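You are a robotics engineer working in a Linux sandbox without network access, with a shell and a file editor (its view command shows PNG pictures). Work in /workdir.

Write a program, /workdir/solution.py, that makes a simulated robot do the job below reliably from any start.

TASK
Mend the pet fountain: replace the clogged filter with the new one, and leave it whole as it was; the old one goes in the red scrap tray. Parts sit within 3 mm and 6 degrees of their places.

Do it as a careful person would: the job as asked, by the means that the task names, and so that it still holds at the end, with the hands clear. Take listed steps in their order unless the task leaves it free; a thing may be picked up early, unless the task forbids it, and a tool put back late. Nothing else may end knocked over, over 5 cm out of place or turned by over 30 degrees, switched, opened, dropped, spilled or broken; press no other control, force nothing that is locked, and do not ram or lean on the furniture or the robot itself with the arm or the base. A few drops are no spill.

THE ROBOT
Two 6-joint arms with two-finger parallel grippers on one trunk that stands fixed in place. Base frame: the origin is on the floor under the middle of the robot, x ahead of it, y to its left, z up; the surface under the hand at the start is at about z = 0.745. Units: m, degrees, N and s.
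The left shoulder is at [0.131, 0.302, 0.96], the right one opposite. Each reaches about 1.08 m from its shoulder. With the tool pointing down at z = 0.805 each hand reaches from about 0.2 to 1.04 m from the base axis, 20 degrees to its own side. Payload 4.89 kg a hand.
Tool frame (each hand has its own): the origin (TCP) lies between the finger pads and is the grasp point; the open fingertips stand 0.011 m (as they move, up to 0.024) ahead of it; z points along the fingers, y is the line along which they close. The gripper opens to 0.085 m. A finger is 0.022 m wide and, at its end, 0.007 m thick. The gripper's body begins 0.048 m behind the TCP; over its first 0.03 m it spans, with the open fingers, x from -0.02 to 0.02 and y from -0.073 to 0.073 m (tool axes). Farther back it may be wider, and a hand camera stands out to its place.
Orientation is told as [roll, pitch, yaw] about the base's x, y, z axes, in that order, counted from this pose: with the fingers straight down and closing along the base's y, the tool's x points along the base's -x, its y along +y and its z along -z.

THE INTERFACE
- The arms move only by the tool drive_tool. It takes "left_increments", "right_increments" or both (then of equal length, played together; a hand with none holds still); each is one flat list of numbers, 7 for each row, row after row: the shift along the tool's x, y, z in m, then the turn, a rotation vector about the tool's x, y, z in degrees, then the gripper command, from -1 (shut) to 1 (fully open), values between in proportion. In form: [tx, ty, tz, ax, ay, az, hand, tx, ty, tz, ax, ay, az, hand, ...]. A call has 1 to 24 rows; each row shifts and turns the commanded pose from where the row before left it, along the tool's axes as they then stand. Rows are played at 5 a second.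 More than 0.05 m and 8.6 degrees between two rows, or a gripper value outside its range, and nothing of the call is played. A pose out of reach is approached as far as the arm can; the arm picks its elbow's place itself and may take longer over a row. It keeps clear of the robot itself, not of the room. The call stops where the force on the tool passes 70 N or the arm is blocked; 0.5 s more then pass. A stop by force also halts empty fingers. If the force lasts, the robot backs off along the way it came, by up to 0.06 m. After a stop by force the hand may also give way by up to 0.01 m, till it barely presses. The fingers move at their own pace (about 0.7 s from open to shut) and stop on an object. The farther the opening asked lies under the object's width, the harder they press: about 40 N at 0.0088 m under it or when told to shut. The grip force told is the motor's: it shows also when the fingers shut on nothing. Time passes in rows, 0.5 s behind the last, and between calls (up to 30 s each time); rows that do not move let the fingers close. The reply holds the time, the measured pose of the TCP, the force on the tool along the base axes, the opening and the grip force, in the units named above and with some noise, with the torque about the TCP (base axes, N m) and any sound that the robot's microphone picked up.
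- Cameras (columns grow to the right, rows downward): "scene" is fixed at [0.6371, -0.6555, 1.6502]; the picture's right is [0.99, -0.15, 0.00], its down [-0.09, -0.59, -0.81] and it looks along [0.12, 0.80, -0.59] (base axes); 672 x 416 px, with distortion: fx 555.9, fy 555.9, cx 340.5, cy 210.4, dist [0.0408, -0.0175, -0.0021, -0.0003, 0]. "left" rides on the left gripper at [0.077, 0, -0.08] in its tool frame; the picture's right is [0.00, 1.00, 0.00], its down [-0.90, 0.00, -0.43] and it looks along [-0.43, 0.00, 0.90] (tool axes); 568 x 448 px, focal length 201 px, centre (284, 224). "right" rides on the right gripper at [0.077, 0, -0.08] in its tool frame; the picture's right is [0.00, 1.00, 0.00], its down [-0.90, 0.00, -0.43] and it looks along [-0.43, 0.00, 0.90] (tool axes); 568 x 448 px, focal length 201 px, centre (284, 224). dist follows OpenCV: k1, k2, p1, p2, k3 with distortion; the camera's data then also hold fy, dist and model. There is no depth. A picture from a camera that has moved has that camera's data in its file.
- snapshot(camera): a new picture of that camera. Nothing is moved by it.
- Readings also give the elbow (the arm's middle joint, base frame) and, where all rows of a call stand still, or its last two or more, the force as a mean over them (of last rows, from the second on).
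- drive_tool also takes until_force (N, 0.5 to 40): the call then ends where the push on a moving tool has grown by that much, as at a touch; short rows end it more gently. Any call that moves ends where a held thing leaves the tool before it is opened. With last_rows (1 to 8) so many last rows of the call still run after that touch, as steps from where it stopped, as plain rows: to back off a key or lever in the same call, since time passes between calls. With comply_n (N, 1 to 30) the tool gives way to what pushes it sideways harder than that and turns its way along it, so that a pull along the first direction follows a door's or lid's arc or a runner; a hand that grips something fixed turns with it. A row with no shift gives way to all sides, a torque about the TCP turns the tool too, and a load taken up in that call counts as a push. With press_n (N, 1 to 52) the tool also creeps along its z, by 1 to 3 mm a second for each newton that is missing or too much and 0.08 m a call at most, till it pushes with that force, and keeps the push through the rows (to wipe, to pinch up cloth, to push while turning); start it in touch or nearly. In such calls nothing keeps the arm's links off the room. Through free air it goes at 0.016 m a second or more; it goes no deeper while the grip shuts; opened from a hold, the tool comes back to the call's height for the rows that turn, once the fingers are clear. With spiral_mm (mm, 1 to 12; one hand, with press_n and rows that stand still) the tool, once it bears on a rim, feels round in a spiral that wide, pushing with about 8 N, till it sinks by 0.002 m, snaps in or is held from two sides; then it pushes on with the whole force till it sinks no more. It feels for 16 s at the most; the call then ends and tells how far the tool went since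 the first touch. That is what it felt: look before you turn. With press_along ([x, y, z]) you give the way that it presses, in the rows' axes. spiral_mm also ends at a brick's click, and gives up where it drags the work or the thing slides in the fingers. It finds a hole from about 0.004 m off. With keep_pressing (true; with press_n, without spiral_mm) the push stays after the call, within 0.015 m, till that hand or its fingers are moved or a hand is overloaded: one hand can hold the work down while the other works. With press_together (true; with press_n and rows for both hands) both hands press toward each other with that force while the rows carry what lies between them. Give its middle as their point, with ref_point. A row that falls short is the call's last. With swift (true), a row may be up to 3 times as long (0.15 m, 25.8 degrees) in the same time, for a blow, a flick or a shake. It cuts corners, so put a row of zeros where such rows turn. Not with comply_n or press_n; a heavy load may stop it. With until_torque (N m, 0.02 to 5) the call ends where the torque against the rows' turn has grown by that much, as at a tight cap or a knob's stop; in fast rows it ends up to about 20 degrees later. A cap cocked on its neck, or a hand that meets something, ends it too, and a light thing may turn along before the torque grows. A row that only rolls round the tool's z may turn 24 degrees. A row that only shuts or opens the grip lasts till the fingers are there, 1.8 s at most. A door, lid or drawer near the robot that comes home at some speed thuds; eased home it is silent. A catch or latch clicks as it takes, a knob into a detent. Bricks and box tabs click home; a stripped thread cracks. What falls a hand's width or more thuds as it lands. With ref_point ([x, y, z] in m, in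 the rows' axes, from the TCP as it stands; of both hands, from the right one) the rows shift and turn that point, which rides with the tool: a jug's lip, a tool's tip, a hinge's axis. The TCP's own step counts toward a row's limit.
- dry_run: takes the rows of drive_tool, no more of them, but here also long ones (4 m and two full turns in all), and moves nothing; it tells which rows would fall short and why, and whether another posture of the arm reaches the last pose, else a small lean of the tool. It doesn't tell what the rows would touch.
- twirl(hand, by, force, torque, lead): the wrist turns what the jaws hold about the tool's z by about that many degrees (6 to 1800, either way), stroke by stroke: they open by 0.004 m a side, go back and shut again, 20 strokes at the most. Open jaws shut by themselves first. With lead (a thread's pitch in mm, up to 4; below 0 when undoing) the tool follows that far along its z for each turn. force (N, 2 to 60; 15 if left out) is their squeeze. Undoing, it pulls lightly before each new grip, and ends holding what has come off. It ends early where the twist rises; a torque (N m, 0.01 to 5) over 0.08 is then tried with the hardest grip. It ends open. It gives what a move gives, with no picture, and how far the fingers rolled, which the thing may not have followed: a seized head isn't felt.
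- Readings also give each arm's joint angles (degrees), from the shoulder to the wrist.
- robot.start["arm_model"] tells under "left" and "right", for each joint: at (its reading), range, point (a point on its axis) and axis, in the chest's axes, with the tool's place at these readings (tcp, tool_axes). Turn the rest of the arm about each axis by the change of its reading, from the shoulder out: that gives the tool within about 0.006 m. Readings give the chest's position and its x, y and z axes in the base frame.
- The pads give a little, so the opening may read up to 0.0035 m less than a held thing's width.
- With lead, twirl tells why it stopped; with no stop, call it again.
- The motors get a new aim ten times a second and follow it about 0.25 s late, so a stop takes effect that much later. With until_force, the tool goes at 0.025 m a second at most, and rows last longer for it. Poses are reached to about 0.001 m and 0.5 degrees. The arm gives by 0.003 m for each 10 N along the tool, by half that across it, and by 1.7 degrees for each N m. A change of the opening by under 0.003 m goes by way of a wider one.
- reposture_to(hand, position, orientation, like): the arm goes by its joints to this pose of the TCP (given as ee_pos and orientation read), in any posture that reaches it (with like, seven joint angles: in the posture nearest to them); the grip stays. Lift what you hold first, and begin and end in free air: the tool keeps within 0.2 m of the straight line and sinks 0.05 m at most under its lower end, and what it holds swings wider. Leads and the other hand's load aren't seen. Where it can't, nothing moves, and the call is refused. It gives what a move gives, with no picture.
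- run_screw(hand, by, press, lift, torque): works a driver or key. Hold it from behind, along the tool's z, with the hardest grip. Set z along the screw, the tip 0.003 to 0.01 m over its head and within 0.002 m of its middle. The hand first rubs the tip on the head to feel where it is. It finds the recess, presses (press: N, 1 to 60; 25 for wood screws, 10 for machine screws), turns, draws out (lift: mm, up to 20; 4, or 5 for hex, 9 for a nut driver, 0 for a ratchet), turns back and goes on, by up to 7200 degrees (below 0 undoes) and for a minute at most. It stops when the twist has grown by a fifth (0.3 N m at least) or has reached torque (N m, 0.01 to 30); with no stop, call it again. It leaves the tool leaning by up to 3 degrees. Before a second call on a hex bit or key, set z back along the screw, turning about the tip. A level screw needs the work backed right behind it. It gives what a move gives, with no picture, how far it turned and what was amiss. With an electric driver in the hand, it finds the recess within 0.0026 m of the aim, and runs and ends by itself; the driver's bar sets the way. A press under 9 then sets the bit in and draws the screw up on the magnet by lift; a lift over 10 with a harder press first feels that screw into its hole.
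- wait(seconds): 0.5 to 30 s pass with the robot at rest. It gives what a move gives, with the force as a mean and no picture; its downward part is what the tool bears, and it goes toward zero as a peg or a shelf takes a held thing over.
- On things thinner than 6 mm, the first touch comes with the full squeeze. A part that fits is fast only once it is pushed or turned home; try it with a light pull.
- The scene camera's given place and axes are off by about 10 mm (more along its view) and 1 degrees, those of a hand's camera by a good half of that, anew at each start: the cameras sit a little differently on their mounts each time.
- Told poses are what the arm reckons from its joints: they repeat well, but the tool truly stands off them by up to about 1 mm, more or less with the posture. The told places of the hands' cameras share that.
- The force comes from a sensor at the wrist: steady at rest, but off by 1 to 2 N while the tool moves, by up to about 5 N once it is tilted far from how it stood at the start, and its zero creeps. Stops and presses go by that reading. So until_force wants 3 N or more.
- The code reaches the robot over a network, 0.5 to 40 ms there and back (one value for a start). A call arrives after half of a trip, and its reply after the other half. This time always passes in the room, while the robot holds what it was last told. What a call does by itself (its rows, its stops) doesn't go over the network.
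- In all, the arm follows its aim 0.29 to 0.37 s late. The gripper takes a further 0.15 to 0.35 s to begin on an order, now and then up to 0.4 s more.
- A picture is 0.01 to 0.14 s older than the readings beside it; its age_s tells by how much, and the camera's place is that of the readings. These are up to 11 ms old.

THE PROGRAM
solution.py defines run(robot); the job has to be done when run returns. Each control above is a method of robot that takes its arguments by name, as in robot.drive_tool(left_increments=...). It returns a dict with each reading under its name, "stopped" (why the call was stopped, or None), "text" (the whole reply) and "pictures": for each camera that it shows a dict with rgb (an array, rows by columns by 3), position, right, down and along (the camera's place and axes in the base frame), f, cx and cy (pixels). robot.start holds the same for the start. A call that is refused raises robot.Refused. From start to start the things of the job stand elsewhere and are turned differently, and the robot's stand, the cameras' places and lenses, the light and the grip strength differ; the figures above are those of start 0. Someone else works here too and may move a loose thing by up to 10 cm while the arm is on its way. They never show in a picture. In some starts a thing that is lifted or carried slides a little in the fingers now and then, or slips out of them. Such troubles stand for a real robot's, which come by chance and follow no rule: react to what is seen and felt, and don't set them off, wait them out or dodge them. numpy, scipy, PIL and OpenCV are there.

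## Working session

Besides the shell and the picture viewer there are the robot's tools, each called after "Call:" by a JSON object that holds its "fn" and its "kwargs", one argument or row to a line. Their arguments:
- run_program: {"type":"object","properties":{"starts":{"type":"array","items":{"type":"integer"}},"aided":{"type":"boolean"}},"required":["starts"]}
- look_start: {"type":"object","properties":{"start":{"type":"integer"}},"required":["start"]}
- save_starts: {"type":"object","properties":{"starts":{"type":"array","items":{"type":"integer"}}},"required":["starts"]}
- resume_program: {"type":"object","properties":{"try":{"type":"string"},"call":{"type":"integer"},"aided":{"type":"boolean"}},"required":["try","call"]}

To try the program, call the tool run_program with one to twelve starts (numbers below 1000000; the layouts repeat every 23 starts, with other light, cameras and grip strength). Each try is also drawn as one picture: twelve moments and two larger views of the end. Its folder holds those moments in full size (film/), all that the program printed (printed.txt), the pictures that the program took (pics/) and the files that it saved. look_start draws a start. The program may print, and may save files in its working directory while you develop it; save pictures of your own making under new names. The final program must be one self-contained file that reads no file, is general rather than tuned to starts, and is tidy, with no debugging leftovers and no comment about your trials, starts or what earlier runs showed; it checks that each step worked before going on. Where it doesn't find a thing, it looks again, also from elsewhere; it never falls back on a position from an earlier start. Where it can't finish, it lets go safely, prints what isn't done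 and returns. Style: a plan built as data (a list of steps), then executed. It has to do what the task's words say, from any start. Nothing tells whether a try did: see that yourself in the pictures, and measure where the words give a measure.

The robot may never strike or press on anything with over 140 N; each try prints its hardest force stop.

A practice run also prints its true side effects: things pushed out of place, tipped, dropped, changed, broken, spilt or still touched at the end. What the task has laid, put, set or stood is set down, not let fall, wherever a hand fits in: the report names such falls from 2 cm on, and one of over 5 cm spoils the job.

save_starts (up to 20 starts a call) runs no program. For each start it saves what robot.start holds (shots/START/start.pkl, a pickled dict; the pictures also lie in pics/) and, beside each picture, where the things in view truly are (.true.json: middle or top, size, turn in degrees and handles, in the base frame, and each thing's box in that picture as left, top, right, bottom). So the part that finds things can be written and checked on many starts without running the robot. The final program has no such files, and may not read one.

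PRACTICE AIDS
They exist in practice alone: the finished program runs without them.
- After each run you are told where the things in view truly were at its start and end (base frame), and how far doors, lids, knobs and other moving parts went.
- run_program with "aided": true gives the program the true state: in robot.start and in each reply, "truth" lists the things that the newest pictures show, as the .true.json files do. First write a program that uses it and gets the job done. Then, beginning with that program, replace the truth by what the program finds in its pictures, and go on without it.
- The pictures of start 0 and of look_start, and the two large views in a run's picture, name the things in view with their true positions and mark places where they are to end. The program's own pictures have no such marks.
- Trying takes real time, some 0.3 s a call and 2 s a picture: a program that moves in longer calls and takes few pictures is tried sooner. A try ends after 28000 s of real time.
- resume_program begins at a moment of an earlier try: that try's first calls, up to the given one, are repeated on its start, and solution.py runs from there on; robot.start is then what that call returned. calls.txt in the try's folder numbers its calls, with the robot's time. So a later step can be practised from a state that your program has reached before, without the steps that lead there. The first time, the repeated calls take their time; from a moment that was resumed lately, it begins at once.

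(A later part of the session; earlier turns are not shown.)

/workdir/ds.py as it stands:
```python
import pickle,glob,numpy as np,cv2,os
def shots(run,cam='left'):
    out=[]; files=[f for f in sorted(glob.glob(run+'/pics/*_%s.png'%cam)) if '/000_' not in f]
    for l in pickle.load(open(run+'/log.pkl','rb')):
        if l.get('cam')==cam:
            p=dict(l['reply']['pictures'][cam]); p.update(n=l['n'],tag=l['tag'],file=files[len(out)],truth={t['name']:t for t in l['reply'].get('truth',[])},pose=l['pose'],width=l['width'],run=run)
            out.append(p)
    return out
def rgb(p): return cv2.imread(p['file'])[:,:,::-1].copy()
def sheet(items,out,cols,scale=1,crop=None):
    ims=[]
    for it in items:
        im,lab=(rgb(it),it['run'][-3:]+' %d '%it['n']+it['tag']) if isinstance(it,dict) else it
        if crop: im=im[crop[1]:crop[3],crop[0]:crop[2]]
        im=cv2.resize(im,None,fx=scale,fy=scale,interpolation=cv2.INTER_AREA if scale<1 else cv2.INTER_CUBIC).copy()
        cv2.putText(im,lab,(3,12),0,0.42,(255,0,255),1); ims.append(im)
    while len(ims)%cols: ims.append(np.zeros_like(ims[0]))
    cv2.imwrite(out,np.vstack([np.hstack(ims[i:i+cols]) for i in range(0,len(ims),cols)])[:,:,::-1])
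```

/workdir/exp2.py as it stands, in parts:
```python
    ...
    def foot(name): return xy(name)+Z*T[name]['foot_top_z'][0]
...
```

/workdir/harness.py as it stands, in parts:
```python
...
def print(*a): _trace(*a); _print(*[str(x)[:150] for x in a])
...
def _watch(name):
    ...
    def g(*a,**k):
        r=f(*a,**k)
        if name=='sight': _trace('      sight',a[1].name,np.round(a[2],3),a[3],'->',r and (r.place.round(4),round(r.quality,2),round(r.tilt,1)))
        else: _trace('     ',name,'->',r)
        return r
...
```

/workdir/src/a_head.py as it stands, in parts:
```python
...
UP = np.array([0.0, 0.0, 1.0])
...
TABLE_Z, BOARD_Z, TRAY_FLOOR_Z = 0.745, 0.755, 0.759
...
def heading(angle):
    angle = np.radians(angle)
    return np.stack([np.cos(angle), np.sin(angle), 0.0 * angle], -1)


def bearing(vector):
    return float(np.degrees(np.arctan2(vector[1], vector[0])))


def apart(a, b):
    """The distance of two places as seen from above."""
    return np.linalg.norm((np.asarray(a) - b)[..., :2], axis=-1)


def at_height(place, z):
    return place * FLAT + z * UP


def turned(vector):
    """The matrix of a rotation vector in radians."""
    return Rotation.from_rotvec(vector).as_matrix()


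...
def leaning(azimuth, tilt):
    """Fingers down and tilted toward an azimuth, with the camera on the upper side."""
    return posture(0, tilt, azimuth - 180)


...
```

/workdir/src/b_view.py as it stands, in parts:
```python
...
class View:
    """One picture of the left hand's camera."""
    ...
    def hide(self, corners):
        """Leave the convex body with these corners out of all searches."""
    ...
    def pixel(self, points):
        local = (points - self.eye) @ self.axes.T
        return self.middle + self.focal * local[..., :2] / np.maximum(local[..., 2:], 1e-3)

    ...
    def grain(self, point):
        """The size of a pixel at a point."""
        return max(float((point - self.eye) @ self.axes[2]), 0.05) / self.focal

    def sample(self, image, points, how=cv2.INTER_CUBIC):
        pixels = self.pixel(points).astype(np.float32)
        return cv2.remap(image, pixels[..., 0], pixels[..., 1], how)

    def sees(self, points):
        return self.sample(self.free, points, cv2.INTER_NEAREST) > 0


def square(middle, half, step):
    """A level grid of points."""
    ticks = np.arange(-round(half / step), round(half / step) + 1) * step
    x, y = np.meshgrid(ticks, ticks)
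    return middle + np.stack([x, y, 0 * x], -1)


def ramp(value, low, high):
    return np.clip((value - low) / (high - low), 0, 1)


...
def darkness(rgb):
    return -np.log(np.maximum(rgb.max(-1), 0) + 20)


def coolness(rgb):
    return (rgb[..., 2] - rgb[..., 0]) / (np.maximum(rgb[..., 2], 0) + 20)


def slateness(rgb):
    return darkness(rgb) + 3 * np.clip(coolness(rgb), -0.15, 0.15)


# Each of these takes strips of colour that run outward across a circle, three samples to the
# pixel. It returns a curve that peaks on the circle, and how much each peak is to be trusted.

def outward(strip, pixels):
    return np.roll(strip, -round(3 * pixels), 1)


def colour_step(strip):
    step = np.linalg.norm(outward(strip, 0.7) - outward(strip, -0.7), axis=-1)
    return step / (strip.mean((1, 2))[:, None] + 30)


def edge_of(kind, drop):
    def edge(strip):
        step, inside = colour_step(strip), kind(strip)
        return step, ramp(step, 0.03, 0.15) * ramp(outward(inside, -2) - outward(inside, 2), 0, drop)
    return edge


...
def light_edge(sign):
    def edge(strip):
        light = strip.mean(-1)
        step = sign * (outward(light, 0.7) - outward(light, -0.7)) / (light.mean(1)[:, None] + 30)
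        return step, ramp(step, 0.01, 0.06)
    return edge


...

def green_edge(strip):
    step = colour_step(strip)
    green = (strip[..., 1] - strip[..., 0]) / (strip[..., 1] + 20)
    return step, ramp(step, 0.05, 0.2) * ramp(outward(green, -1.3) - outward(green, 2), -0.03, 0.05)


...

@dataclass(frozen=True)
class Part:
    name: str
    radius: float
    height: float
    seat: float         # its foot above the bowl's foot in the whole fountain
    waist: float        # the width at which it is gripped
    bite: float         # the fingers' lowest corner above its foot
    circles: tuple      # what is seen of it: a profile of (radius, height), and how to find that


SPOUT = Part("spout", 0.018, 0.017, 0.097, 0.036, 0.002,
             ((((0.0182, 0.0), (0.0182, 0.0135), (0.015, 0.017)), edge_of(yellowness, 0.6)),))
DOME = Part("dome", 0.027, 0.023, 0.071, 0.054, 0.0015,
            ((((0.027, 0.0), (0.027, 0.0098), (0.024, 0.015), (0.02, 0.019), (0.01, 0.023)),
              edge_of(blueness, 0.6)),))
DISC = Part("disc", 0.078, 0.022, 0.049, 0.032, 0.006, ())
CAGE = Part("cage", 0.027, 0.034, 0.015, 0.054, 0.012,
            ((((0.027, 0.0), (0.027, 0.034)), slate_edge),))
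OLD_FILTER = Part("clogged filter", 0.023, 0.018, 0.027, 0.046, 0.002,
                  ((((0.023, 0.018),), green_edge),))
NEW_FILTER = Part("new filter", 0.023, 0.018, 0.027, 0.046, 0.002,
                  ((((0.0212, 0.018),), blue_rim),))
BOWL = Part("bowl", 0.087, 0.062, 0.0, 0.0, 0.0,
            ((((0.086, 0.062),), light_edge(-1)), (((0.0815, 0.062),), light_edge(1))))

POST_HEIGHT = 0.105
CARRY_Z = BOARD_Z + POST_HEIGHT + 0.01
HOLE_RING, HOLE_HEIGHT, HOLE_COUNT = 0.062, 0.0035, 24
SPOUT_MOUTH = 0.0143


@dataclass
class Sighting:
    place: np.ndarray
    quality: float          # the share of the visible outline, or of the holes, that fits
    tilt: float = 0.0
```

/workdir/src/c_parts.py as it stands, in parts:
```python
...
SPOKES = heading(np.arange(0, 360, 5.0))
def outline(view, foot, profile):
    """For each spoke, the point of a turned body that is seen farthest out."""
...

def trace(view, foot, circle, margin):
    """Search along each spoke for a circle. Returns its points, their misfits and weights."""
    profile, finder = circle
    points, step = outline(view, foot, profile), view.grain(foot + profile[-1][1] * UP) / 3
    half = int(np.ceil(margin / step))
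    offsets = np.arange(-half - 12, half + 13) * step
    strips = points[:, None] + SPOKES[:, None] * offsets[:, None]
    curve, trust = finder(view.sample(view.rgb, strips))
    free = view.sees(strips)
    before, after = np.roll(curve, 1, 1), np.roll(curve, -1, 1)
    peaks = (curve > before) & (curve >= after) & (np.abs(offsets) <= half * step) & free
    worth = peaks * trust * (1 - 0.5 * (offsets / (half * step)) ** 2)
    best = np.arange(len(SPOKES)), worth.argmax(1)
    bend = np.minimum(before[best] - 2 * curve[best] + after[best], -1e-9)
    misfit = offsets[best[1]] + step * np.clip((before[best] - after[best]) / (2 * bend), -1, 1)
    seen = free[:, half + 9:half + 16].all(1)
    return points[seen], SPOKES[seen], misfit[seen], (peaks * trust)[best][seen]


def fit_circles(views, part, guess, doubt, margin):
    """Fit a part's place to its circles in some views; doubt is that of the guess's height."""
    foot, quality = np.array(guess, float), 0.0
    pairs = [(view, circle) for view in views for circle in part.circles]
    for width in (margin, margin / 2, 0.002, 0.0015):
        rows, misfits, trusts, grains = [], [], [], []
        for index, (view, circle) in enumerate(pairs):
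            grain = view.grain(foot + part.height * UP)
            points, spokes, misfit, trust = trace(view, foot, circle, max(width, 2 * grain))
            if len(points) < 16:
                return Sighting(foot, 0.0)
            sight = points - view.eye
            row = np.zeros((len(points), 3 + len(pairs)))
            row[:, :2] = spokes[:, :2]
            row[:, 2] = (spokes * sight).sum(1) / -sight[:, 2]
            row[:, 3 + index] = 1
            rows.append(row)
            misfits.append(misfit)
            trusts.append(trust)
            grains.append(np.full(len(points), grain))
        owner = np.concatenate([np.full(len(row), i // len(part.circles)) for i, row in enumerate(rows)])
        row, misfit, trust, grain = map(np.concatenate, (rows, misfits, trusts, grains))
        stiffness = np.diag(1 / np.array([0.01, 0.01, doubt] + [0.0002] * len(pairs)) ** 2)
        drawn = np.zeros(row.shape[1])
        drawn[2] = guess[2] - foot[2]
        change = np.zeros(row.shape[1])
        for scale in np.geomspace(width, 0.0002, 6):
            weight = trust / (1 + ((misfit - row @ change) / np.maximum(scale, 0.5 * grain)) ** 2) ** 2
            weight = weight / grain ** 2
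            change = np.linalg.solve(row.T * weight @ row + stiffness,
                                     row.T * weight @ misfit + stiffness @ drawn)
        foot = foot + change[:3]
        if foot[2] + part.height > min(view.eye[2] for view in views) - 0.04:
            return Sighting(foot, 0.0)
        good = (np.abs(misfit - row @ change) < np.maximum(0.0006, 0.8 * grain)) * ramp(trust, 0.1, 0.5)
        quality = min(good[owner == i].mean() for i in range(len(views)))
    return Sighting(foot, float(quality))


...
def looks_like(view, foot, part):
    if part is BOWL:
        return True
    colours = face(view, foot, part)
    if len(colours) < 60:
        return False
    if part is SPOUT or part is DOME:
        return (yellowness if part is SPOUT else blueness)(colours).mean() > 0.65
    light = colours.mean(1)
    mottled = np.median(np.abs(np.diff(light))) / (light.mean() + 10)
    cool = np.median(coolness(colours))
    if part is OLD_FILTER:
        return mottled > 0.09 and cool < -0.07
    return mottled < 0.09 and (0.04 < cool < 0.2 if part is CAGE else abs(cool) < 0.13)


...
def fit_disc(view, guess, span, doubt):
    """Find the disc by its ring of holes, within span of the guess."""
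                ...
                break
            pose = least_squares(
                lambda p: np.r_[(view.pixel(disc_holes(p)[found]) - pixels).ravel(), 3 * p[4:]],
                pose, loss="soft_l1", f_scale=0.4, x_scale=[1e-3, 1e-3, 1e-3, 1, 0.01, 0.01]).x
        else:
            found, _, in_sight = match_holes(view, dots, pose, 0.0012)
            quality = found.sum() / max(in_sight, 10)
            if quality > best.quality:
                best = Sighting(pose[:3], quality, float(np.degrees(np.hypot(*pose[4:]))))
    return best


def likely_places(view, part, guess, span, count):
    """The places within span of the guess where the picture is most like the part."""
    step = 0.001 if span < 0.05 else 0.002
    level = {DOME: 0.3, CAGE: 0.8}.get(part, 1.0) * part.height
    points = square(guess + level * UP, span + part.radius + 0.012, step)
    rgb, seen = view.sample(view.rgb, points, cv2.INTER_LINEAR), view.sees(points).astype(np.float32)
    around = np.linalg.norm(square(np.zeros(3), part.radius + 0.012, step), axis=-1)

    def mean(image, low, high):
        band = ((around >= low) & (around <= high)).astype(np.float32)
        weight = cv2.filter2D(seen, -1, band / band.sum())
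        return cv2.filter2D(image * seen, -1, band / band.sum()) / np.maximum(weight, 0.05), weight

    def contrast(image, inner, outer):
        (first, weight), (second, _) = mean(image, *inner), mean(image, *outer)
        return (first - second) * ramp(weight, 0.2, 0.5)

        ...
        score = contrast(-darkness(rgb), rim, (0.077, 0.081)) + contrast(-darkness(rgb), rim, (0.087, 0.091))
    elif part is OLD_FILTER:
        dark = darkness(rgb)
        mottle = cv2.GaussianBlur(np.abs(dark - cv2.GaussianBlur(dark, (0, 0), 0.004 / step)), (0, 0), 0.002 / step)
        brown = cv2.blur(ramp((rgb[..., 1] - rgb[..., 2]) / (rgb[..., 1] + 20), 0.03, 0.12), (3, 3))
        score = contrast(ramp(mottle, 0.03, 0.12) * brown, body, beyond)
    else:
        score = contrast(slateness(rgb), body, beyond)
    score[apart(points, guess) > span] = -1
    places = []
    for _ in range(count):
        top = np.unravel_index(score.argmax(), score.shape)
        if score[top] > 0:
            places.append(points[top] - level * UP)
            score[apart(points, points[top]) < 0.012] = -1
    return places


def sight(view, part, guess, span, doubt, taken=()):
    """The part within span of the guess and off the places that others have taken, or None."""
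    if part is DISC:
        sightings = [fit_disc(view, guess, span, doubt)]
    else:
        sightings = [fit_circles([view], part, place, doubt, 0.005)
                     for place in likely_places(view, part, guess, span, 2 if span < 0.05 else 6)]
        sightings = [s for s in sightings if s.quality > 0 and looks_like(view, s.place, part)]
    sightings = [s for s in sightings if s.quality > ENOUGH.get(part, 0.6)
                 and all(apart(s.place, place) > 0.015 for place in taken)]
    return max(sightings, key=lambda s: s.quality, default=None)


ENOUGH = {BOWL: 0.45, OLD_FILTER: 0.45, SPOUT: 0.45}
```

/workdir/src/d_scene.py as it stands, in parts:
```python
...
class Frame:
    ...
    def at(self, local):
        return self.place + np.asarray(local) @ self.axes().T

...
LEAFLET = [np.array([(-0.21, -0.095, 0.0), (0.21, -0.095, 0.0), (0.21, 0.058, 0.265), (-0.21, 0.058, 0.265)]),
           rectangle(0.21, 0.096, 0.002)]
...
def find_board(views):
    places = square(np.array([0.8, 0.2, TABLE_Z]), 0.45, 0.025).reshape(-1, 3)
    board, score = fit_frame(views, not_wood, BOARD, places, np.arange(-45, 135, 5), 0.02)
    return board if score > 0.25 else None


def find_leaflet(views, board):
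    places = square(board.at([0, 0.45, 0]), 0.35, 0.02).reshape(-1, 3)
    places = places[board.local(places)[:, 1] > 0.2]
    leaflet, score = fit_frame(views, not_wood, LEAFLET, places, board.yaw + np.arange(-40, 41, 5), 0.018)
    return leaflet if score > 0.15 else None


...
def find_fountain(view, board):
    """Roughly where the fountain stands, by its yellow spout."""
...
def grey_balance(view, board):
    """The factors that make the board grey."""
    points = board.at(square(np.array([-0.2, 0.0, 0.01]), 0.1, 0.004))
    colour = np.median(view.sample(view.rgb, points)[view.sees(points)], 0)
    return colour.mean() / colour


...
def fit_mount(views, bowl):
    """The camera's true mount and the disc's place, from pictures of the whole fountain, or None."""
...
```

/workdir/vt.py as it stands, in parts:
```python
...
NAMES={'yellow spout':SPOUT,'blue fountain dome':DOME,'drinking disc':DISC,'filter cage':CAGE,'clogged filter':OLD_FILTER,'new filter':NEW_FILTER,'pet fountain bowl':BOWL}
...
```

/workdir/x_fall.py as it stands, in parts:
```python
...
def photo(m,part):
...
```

View /workdir/my/a.png

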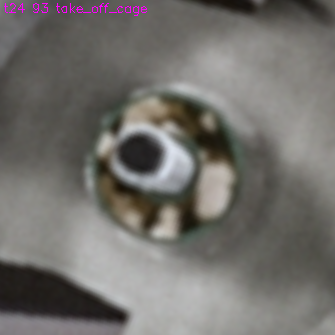

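```bash
cd /workdir; cp -r src src_v1; python - <<'E'
p='src/b_view.py'; s=open(p).read()
s=s.replace('''def slateness(rgb):
    return darkness(rgb) + 3 * np.clip(coolness(rgb), -0.15, 0.15)
''','''def slateness(rgb):
    return darkness(rgb) + 3 * np.clip(coolness(rgb), -0.15, 0.15)


def blue_tint(rgb):
    return ramp(coolness(rgb), -0.03, 0.2)


def grime(rgb, blotch):
    """How mottled and brown an image is; a blotch is so many pixels wide."""
    dark = darkness(rgb)
    mottle = cv2.GaussianBlur(np.abs(dark - cv2.GaussianBlur(dark, (0, 0), blotch)), (0, 0), blotch / 2)
    brown = ramp((rgb[..., 1] - rgb[..., 2]) / (rgb[..., 1] + 20), 0.03, 0.12)
    return ramp(mottle, 0.03, 0.12) * cv2.blur(brown, (3, 3))
''')
s=s.replace('''    circles: tuple      # what is seen of it: a profile of (radius, height), and how to find that
''','''    circles: tuple      # what is seen of it: a profile of (radius, height), and how to find that

    @property
    def body(self):
        """The radii and heights of circles that span it, about its middle."""
        profile = self.circles[0][0] if self in (SPOUT, DOME) else [(self.radius, 0), (self.radius, self.height)]
        return (np.array(profile) - [0, self.height / 2]).T

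    def likeness(self, rgb, grain):
        """How much each pixel of that size is like it."""
        if self is OLD_FILTER:
            return grime(rgb, 0.004 / grain)
        return {SPOUT: yellowness, DOME: blueness, CAGE: slateness, NEW_FILTER: blue_tint}[self](rgb)

    def reach_down(self, rise):
        """How far it reaches below its middle when its axis has this upward share."""
        radius, height = self.body
        return (radius * np.sqrt(max(1 - rise ** 2, 0)) - height * rise).max()
''')
s=s.replace("CARRY_Z = BOARD_Z + POST_HEIGHT + 0.01\n","CARRY_Z = BOARD_Z + POST_HEIGHT + 0.015\n")
s=s[:s.index("@dataclass\nclass Sighting")]+'''@dataclass
class Sighting:
    place: np.ndarray
    quality: float          # how well it fits what is seen, from 0 to 1
    axis: tuple = (0.0, 0.0, 1.0)

    def middle(self, part):
        return self.place + part.height / 2 * np.array(self.axis)

    def tilt(self):
        return float(np.degrees(np.arccos(np.clip(self.axis[2], -1, 1))))
'''
open(p,'w').write(s)

p='src/c_parts.py'; s=open(p).read()
s=s.replace("best = Sighting(pose[:3], quality, float(np.degrees(np.hypot(*pose[4:]))))","best = Sighting(pose[:3], quality, turned([*pose[4:], 0])[:, 2])")
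a=s.index("    if part is SPOUT or part is DOME:\n        score"); b=s.index("    score[apart(points, guess) > span] = -1")
s=s[:a]+'''    if part is BOWL:
        light, rim = -darkness(rgb), (0.082, 0.0855)
        score = contrast(light, rim, (0.077, 0.081)) + contrast(light, rim, (0.087, 0.091))
    elif part is NEW_FILTER and standing:
        tint, rim = blue_tint(rgb), (edge - 0.002, edge + 0.001)
        score = np.minimum(contrast(tint, rim, (0.014, 0.018)), contrast(tint, rim, beyond))
    elif part is NEW_FILTER:
        tint = cv2.morphologyEx(blue_tint(rgb), cv2.MORPH_TOPHAT, np.ones((round(0.01 / step),) * 2))
        score = contrast(tint, (0, edge + 0.002), (edge + 0.005, edge + 0.012))
    else:
        score = contrast(part.likeness(rgb, step), body if standing else (0, edge), beyond)
'''+s[b:]
s=s.replace("def likely_places(view, part, guess, span, count):","def likely_places(view, part, guess, span, count, standing=True):")
s=s.replace("score[apart(points, points[top]) < 0.012] = -1","score[apart(points, points[top]) < (0.012 if standing else 0.03)] = -1")
a=s.index("def sight(")
s=s[:a]+'''ENOUGH = {BOWL: 0.45, OLD_FILTER: 0.25, SPOUT: 0.45}


def sight(view, part, guess, span, doubt):
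    """The part standing within span of the guess, or None."""
    if part is DISC:
        sightings = [fit_disc(view, guess, span, doubt)]
    else:
        sightings = [fit_circles([view], part, place, doubt, 0.005)
                     for place in likely_places(view, part, guess, span, 2 if span < 0.05 else 6)]
        sightings = [s for s in sightings if s.quality > 0 and looks_like(view, s.place, part)]
    sightings = [s for s in sightings if s.quality > ENOUGH.get(part, 0.6)]
    return max(sightings, key=lambda s: s.quality, default=None)


# ---------------------------------------------------------------- finding parts that have fallen

def across(axis):
    """Unit vectors all round an axis."""
    first = np.cross(axis, UP if abs(axis[2]) < 0.9 else heading(0))
    first /= np.linalg.norm(first)
    return SPOKES[::2, :2] @ np.array([first, np.cross(axis, first)])


def silhouette(view, part, middle, axis):
    """Pixels evenly spread over a part's outline, and the outward direction at each."""
    radius, height = part.body[..., None, None]
    pixels = view.pixel(middle + radius * across(axis) + height * axis).reshape(-1, 2)
    hull = cv2.convexHull(pixels.astype(np.float32))[:, 0]
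    sides = np.roll(hull, -1, 0) - hull
    lengths = np.linalg.norm(sides, axis=1)
    marks = np.linspace(0, lengths.sum(), 48, endpoint=False)
    side = np.searchsorted(lengths.cumsum(), marks, "right")
    along = sides[side] / lengths[side, None]
    return hull[side] + along * (marks - (lengths.cumsum() - lengths)[side])[:, None], along[:, ::-1] * [1, -1]


def outline_scorer(views, part, near, blur):
    """A measure of how well outlines, about some middles, part what is like a part from the rest."""
    images = [cv2.GaussianBlur(part.likeness(view.rgb, view.grain(near)), (0, 0), blur / view.grain(near))
              for view in views]

    def score(middles, axis):
        total, middle = 0, middles.mean(0)
        for view, image in zip(views, images):
            pixels, out = silhouette(view, part, middle, axis)
            pixels = pixels + (view.pixel(middles) - view.pixel(middle))[:, None]
            margin = out * (blur / view.grain(near) + 0.7)
            inner, outer, free = (cv2.remap(source, np.float32(at), None, cv2.INTER_LINEAR) for source, at in (
                (image, pixels - margin), (image, pixels + margin), (view.free, pixels)))
            total += (np.tanh(2 * (inner - outer)) * free).sum(1) / np.maximum(free.sum(1), 36)
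        return total / len(views)
    return score


def fit_lying(views, part, guess, heights):
    """The ways in which a part may lie near the guess, the likeliest first."""
    rough, fine = (outline_scorer(views, part, guess, blur) for blur in (0.002, 0.0005))
    axes = [leaning(azimuth, tilt)[:, 2] for tilt, count in ((0, 1), (45, 8), (90, 12), (135, 8), (180, 1))
            for azimuth in np.arange(count) * 360 / count]
    layers = [square(at_height(guess, z), 0.018, 0.003).reshape(-1, 3) for z in heights]
    starts = []
    for axis in axes:
        scores = np.concatenate([rough(layer, axis) for layer in layers])
        starts.append((scores.max(), np.vstack(layers)[scores.argmax()], axis))
    sightings = []
    for _, middle, axis in sorted(starts, key=lambda start: -start[0])[:5]:
        def lie(change):
            return middle + 0.003 * change[:3], turned(0.2 * change[3:] @ across(axis)[[0, 9]]) @ axis

        for score in (rough, fine):
            result = minimize(lambda change: -score(lie(change)[0][None], lie(change)[1])[0], np.zeros(5),
                              method="Nelder-Mead",
                              options={"initial_simplex": np.eye(6, 5) - 0.15, "xatol": 0.03, "fatol": 0.002})
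            middle, axis = lie(result.x)
        sightings.append(Sighting(middle - part.height / 2 * axis, -result.fun, axis))
    return sorted(sightings, key=lambda seen: -seen.quality)
'''
open(p,'w').write(s)
E
sed -i 's/round(r.tilt,1)/round(r.tilt(),1)/' harness.py
cat > f2.py <<'E'
from vt import *
import itertools
TN={'new':'new filter','spout':'yellow spout','dome':'blue fountain dome','cage':'filter cage','clogged':'clogged filter'}
for run in ['runs/023_start16','runs/023_start21','runs/023_start0','runs/022_start21']:
    A=ds.shots(run); mk=lambda s,m,b:View({**s,'rgb':ds.rgb(s)},s['pose'],s['width'],m,b)
    if run not in RC:
        first=[i for i,s in enumerate(A) if 'first_look' in s['tag']][-1]
        v=mk(A[first],np.zeros(6),1); b=find_board([v]); bal=grey_balance(v,b); v=mk(A[first],np.zeros(6),bal); v.hide(find_leaflet([v],b).at(np.vstack(LEAFLET)))
        m=fit_mount([mk(s,np.zeros(6),bal) for s in A[first:] if s['tag'].endswith('survey/snapshot')],find_fountain(v,b)); RC[run]=(m[0],bal,m[1]-DISC.seat*UP); pickle.dump(RC,open('my/rc.pkl','wb'))
    S=[s for s in A if 'photo' in s['tag']]
    for key,G in itertools.groupby(S,key=lambda s:s['tag'].split('photo(')[1].split(')')[0]):
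        G=list(G); T=[s['truth'][TN[key]] for s in G if TN[key] in s['truth']]
        if not T: continue
        t=T[-1]; part=NAMES[TN[key]]; V=[view(s) for s in G]; c=np.array(t['centre']); t0=time.time()
        pl=likely_places(V[0],part,at_height(c+0.05,0.755),0.25,3,False)
        R=fit_lying(V,part,pl[0]+part.height/2*UP,np.arange(0.752,0.88,0.006))
        print(run[-10:],key,len(V),t['tilt'],[round(float(apart(p,c))*1000) for p in pl],'%.1fs'%(time.time()-t0))
        for r in R[:4]: print('     ',((r.middle(part)-c)*1000).round(1),round(r.tilt()),round(bearing(r.axis)),round(r.quality,3),round(1000*(r.middle(part)[2]-part.reach_down(r.axis[2])-t['foot_top_z'][0]),1))
E
python f2.py
```

```text
23_start16 new 3 180 [0, 246, 226] 1.3s
      [-0.9  0.1  8.3] 153 -163 0.757 -1.1
      [-0.9  0.1  7.3] 24 68 0.749 -1.2
      [-1.   0.3  8.6] 152 -29 0.703 -1.1
      [-0.7  0.3  7.1] 29 -55 0.685 -3.0
23_start16 spout 1 0 [8, 144, 81] 0.6s
      [-0.1  3.6 -6.8] 38 -52 0.844 -15.8
      [-1.4  5.4 -9.7] 138 129 0.843 -17.1
      [-1.   1.9 -3.3] 36 -104 0.84 -11.8
      [-1.5  3.7 -6.2] 33 -160 0.814 -14.3
23_start16 dome 1 180 [2, 105, 32] 0.6s
      [-0.9  1.7 -2.5] 178 -131 0.945 -2.4
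      [-2.7 -5.8  7.2] 64 -104 0.94 -10.1
      [-0.5  2.4  9.3] 1 64 0.938 9.5
      [ 0.4  6.1 -0.6] 121 75 0.923 -11.0
23_start21 new 3 90 [4, 226, 27] 1.4s
      [ 2.  -2.2  2.4] 96 -141 0.557 6.5
      [ 2.1 -2.2  2.4] 84 39 0.557 6.6
      [-0.  -4.   2.4] 83 -140 0.548 6.5
      [-1.8 -6.1  4. ] 105 45 0.372 7.5
23_start21 spout 1 180 [12, 130, 77] 0.6s
      [  1.3   5.3 -15.8] 67 -95 0.75 -27.8
      [  0.3   9.  -19.5] 134 152 0.744 -28.2
      [ 1.2  5.  -9. ] 18 91 0.744 -14.7
      [  2.5   8.6 -18.6] 45 -29 0.741 -29.4
23_start21 dome 1 180 [2, 138, 30] 0.7s
      [ 0.2 -9.5  8.3] 68 -98 0.943 -9.0
      [ 1.4 -1.3 13.2] 8 79 0.942 9.9
      [ 1.4 -1.6 -1.2] 177 -77 0.942 -1.2
      [1.9 1.7 3.3] 116 80 0.931 -8.3
23_start21 cage 1 0 [15, 48, 16] 0.6s
      [ 0.3  1.6 -7. ] 129 89 0.517 -21.7
      [ 1.3 -4.8  5.4] 175 121 0.464 3.3
      [ 1.5 -5.8  8. ] 7 -37 0.458 4.8
      [ -1.  -20.9  37.2] 94 151 0.427 26.2
023_start0 new 4 0 [0, 121, 273] 1.9s
      [0.9 0.7 9.2] 153 -152 0.778 -0.3
      [0.9 0.8 8.9] 27 16 0.772 -0.5
      [0.9 0.8 8.6] 153 -165 0.769 -0.8
      [0.8 0.6 8.8] 25 123 0.75 -0.2
023_start0 spout 4 0 [0, 129, 192] 1.8s
      [ 0.1 -1.1  1.7] 38 -74 0.668 -8.2
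      [-0.2 -1.2  1.7] 39 -82 0.665 -8.3
      [-0.7  0.2  0.1] 8 6 0.656 -2.7
      [-0.3  0.3 -0.6] 145 -22 0.617 -8.1
22_start21 new 4 180 [2, 29, 169] 1.9s
      [ 0.4 -1.2  7.9] 152 -164 0.728 -1.8
      [ 0.2 -0.6  7.8] 152 -171 0.726 -1.8
      [ 0.  -1.1  7.9] 25 -84 0.669 -0.9
      [ 0.1 -1.   8. ] 25 -81 0.668 -0.8
22_start21 spout 1 180 [0, 288, 139] 0.6s
      [ 0.4 -2.1 -3.8] 37 -70 0.795 -13.5
      [-0.3 -0.2 -8. ] 144 110 0.792 -15.7
      [ 0.6 -0.4 -5.9] 39 30 0.787 -15.9
      [-0.2 -0.9 -6.9] 139 28 0.78 -15.1
```

```bash
cd /workdir; python - <<'E'
p='src/b_view.py'; s=open(p).read()
s=s.replace('''def grime(rgb, blotch):''','''def green_tint(rgb):
    return ramp((rgb[..., 1] - rgb[..., 0]) / (rgb[..., 1] + 20), -0.05, 0.2)


def grime(rgb, blotch):''')
s=s.replace('''def green_edge(strip):''','''def line_of(kind):
    def line(strip):
        tint = cv2.blur(kind(strip), (3, 1))
        ridge = tint - (outward(tint, 2.7) + outward(tint, -2.7)) / 2
        return ridge, ramp(ridge, 0.03, 0.2)
    return line


def green_edge(strip):''')
a=s.index("@dataclass(frozen=True)\nclass Part"); b=s.index("POST_HEIGHT = 0.105")
s=s[:a]+'''@dataclass(frozen=True)
class Part:
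    name: str
    seat: float         # its foot above the bowl's foot in the whole fountain
    profile: tuple      # the radii and heights of circles that span it
    waist: float = 0.0  # the width at which it is gripped
    bite: float = 0.0   # the fingers' lowest corner above its foot
    colour: object = None
    circles: tuple = ()     # what is seen from above, if not its outline: profiles, with their finders

    @property
    def radius(self):
        return self.profile[0][0]

    @property
    def height(self):
        return self.profile[-1][1]

    def depth(self, rise):
        """How far it reaches below its middle when its axis has this upward share."""
        return max(radius * np.sqrt(max(1 - rise ** 2, 0)) - (height - self.height / 2) * rise
                   for radius, height in self.profile)


def outlined(name, seat, profile, bite, colour, finder):
    return Part(name, seat, profile, round(2 * profile[0][0], 3), bite, colour, ((profile, finder),))


SPOUT = outlined("spout", 0.097, ((0.0182, 0), (0.0182, 0.0135), (0.015, 0.017)), 0.002,
                 yellowness, edge_of(yellowness, 0.6))
DOME = outlined("dome", 0.071, ((0.027, 0), (0.027, 0.0098), (0.024, 0.015), (0.02, 0.019), (0.01, 0.023)), 0.0015,
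                blueness, edge_of(blueness, 0.6))
CAGE = outlined("cage", 0.015, ((0.027, 0), (0.027, 0.034)), 0.012, slateness, slate_edge)
DISC = Part("disc", 0.049, ((0.078, 0), (0.078, 0.004), (0.016, 0.022)), 0.032, 0.006)
OLD_FILTER = Part("clogged filter", 0.027, ((0.023, 0), (0.023, 0.018)), 0.046, 0.002,
                  green_tint, ((((0.023, 0.018),), green_edge),))
NEW_FILTER = Part("new filter", 0.027, ((0.023, 0), (0.023, 0.018)), 0.046, 0.002,
                  blue_tint, ((((0.0212, 0.018),), blue_rim),))
BOWL = Part("bowl", 0.0, ((0.087, 0), (0.087, 0.062)),
            circles=((((0.086, 0.062),), light_edge(-1)), (((0.0815, 0.062),), light_edge(1))))
FILTERS = (OLD_FILTER, NEW_FILTER)      # alike at both ends, with a coloured rim on each

'''+s[b:]
open(p,'w').write(s)

p='src/c_parts.py'; s=open(p).read()
a=s.index("def trace("); b=s.index("def fit_circles")
s=s[:a]+'''def trace(view, points, spokes, finder, margin):
    """Search for an edge along a spoke through each point. Returns those in sight, their misfits and weights."""
    step = view.grain(points.mean(0)) / 3
    half = int(np.ceil(margin / step))
    offsets = np.arange(-half - 12, half + 13) * step
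    strips = points[:, None] + spokes[:, None] * offsets[:, None]
    curve, trust = finder(view.sample(view.rgb, strips))
    free = view.sees(strips)
    before, after = np.roll(curve, 1, 1), np.roll(curve, -1, 1)
    peaks = (curve > before) & (curve >= after) & (np.abs(offsets) <= half * step) & free
    worth = peaks * trust * (1 - 0.5 * (offsets / (half * step)) ** 2)
    best = np.arange(len(spokes)), worth.argmax(1)
    bend = np.minimum(before[best] - 2 * curve[best] + after[best], -1e-9)
    misfit = offsets[best[1]] + step * np.clip((before[best] - after[best]) / (2 * bend), -1, 1)
    seen = free[:, half + 9:half + 16].all(1)
    return points[seen], spokes[seen], misfit[seen], (peaks * trust)[best][seen]


def robust_change(rows, misfit, trust, grain, width, stiffness, drawn):
    """Solve rows @ change = misfit, heedless of outliers and drawn toward a change with some stiffness."""
    change = np.zeros(rows.shape[1])
    for scale in np.geomspace(width, 0.0002, 6):
        weight = trust / (1 + ((misfit - rows @ change) / np.maximum(scale, 0.5 * grain)) ** 2) ** 2 / grain ** 2
        change = np.linalg.solve(rows.T * weight @ rows + np.diag(stiffness), rows.T * weight @ misfit + stiffness * drawn)
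    return change


'''+s[b:]
s=s.replace('''        for index, (view, circle) in enumerate(pairs):
            grain = view.grain(foot + part.height * UP)
            points, spokes, misfit, trust = trace(view, foot, circle, max(width, 2 * grain))
''','''        for index, (view, (profile, finder)) in enumerate(pairs):
            grain = view.grain(foot + part.height * UP)
            points, spokes, misfit, trust = trace(view, outline(view, foot, profile), SPOKES, finder, max(width, 2 * grain))
''')
a=s.index("        stiffness = np.diag(1 / np.array([0.01"); b=s.index("        foot = foot + change[:3]")
s=s[:a]+'''        stiffness = 1 / np.array([0.01, 0.01, doubt] + [0.0002] * len(pairs)) ** 2
        drawn = np.r_[0, 0, guess[2] - foot[2], np.zeros(len(pairs))]
        change = robust_change(row, misfit, trust, grain, width, stiffness, drawn)
'''+s[b:]
s=s.replace("(yellowness if part is SPOUT else blueness)(colours).mean()","part.colour(colours).mean()")
s=s.replace("score = contrast(part.likeness(rgb, step), body if standing else (0, edge), beyond)",
"likeness = grime(rgb, 0.004 / step) if part is OLD_FILTER else part.colour(rgb)\n        score = contrast(likeness, body if standing else (0, edge), beyond)")
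a=s.index("def silhouette(")
s=s[:a]+'''def unit(vectors):
    return vectors / np.maximum(np.linalg.norm(vectors, axis=-1, keepdims=True), 1e-9)


def contour(view, part, middle, axis):
    """Points on a part's outline, or on the visible rims of a filter, and the spokes across that line."""
    round_ = across(axis)
    if part in FILTERS:
        ends, radial = np.repeat([[1], [-1]], len(round_), 0) * axis, np.vstack([round_, round_])
        points = middle + 0.0223 * radial + 0.008 * ends
        facing = np.maximum(*[(way * unit(view.eye - points)).sum(1) for way in (ends, radial)]) > 0.1
        points, along = points[facing], np.cross(axis, radial[facing])
    else:
        corners = np.vstack([middle + radius * round_ + (z - part.height / 2) * axis for radius, z in part.profile])
        pixels = view.pixel(corners).astype(np.float32)
        hull = cv2.convexHull(pixels, returnPoints=False)[:, 0]
        hull = np.r_[hull, hull[0]]
        run = np.r_[0, np.linalg.norm(np.diff(pixels[hull], axis=0), axis=1).cumsum()]
        side, share = np.divmod(np.interp(np.linspace(0, run[-1], 49)[:-1], run, np.arange(len(run))), 1)
        along = np.diff(corners[hull], axis=0)[side.astype(int)]
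        points = corners[hull[side.astype(int)]] + share[:, None] * along
    return points, unit(np.cross(along, points - view.eye))


def fit_contours(views, part, middle, axis):
    """Fit a part that lies anyhow to its contours in some views."""
    finder = line_of(part.colour) if part in FILTERS else part.circles[0][1]
    for width in (0.005, 0.004, 0.003, 0.002, 0.002):
        traces = [trace(view, *contour(view, part, middle, axis), finder, width) for view in views]
        grain = np.concatenate([np.full(len(found[0]), view.grain(middle)) for view, found in zip(views, traces)])
        points, spokes, misfit, trust = map(np.concatenate, zip(*traces))
        rows = np.hstack([spokes, np.cross(points - middle, spokes)])
        change = robust_change(rows, misfit, trust, grain, width, 1 / np.repeat([0.003, 0.15], 3) ** 2, 0)
        middle, axis = middle + change[:3], turned(change[3:]) @ axis
    good = ramp(trust, 0.1, 0.5) / (1 + ((misfit - rows @ change) / (0.7 * grain)) ** 2)
    return Sighting(middle - part.height / 2 * axis, good.sum() / max(len(good), 36 * len(views)), axis)


def fit_lying(views, part, guess, heights):
    """The ways in which a part may lie with its middle near the guess, the likeliest first."""
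    images = [cv2.GaussianBlur(part.colour(view.rgb), (0, 0), 0.0015 / view.grain(guess)) for view in views]
    taps = {-0.004: -0.5, 0: 1, 0.004: -0.5} if part in FILTERS else {-0.0025: 1, 0.0025: -1}

    def score(middles, axis):
        total, middle = 0, middles.mean(0)
        for view, image in zip(views, images):
            points, spokes = contour(view, part, middle, axis)
            points = points + (middles - middle)[:, None]
            contrast = sum(weight * view.sample(image, points + offset * spokes, cv2.INTER_LINEAR)
                           for offset, weight in taps.items())
            total += (np.minimum(contrast, 0.8) * view.sees(points)).mean(1)
        return total

    leans = ((0, 1), (30, 6), (60, 12), (90, 12), (120, 12), (150, 6), (180, 1))
    starts = []
    for tilt, count in leans[:4] if part in FILTERS or part is CAGE else leans:
        for azimuth in np.arange(count) * 360 / count:
            axis = -leaning(azimuth, tilt)[:, 2]
            layers = [square(at_height(guess, z), 0.018, 0.003).reshape(-1, 3) for z in heights]
            scores = np.concatenate([score(layer, axis) for layer in layers])
            starts.append((scores.max() + (tilt % 180 == 0), np.vstack(layers)[scores.argmax()], axis))
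    starts.sort(key=lambda start: -start[0])
    return sorted((fit_contours(views, part, *start[1:]) for start in starts[:10]), key=lambda seen: -seen.quality)
'''
open(p,'w').write(s)
E
sed -i 's/part.reach_down/part.depth/' f2.py; python f2.py
```

```text
23_start16 new 3 180 [0, 246, 226] 2.6s
      [-1.3 -0.2  1.3] 2 -40 0.696 0.6
      [-1.3 -0.2  1.3] 2 -42 0.694 0.6
      [-1.3 -0.2  1.3] 2 -30 0.693 0.6
      [-1.1  0.3  6.6] 31 11 0.473 -4.1
23_start16 spout 1 0 [8, 132, 135] 1.3s
      [-0.7  0.7 -1.8] 35 -118 0.839 -10.1
      [-0.6  2.5 -2.9] 6 110 0.825 -4.3
      [-1.3  1.8 -4.3] 46 -135 0.822 -14.3
      [-0.5  1.8 -5.8] 173 -85 0.817 -6.9
23_start16 dome 1 180 [2, 105, 32] 1.3s
      [-1.   0.8 -0.3] 176 -109 0.886 -0.5
      [-0.6  1.1 14. ] 9 63 0.872 10.5
      [0.4 4.  3.7] 117 72 0.818 -7.5
      [-3.  -6.5  8.8] 66 -106 0.818 -8.5
23_start21 new 3 90 [4, 226, 27] 2.6s
      [ 1.2 -2.  -0.1] 92 -141 0.731 4.6
      [ 1.2 -2.  -0.1] 88 39 0.731 4.6
      [-0.5 -5.8  0.9] 81 -143 0.443 4.7
      [2.7 3.  0.6] 74 40 0.333 4.0
23_start21 spout 1 180 [12, 130, 162] 1.3s
      [ 0.8  0.  -4.3] 85 -97 0.73 -15.2
      [ 2.1 -0.5  2.5] 30 62 0.65 -6.0
      [ 2.4  2.3 -2.9] 28 36 0.645 -11.0
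      [ 0.8  3.3 -6.4] 31 -78 0.644 -15.1
23_start21 dome 1 180 [2, 138, 30] 1.3s
      [ 1.4 -1.8 -0.4] 177 -75 0.853 -0.4
      [ 0.3 -9.9  9.3] 67 -98 0.844 -8.0
      [  0.3 -10.    9.3] 67 -98 0.824 -8.0
      [1.9 1.4 3.9] 116 83 0.818 -7.5
23_start21 cage 1 0 [15, 48, 16] 0.8s
      [ 1.  -2.4 -1.3] 3 13 0.803 -2.6
      [ 1.5 -3.8  4.6] 29 -117 0.666 -6.3
      [ 0.2  0.4 -6.2] 12 50 0.62 -11.6
      [-1.1 -6.5 12.4] 62 -119 0.584 -2.4
023_start0 new 4 0 [0, 121, 273] 3.5s
      [0.7 0.3 1.8] 0 -114 0.705 1.6
      [0.7 0.3 1.8] 0 -120 0.704 1.7
      [0.7 0.3 1.8] 0 -111 0.704 1.7
      [-0.1  0.5  4.2] 32 128 0.433 -6.7
023_start0 spout 4 0 [0, 86, 64] 4.6s
      [-0.1  0.2  2.3] 1 -47 0.734 1.4
      [-0.1  0.3 -1.2] 179 147 0.732 -2.0
      [-0.3  0.5  0.7] 145 115 0.668 -6.9
      [-0.4 -1.3  3.9] 35 -109 0.666 -5.5
22_start21 new 4 180 [2, 29, 169] 3.4s
      [-0.1 -1.   0.9] 1 176 0.744 0.4
      [-0.1 -1.   0.9] 1 176 0.744 0.5
      [-0.1 -1.   0.9] 1 176 0.744 0.4
      [ 0.1 -1.7  2.2] 40 -56 0.408 -10.5
22_start21 spout 1 180 [0, 288, 76] 1.2s
      [ 0.4 -1.  -4.1] 179 112 0.918 -4.8
      [ 0.4 -1.1 -0.5] 1 -39 0.909 -1.4
      [-0.2 -0.2 -5.6] 30 117 0.844 -14.2
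      [-0.  -0.5 -7.1] 147 112 0.83 -14.4
```

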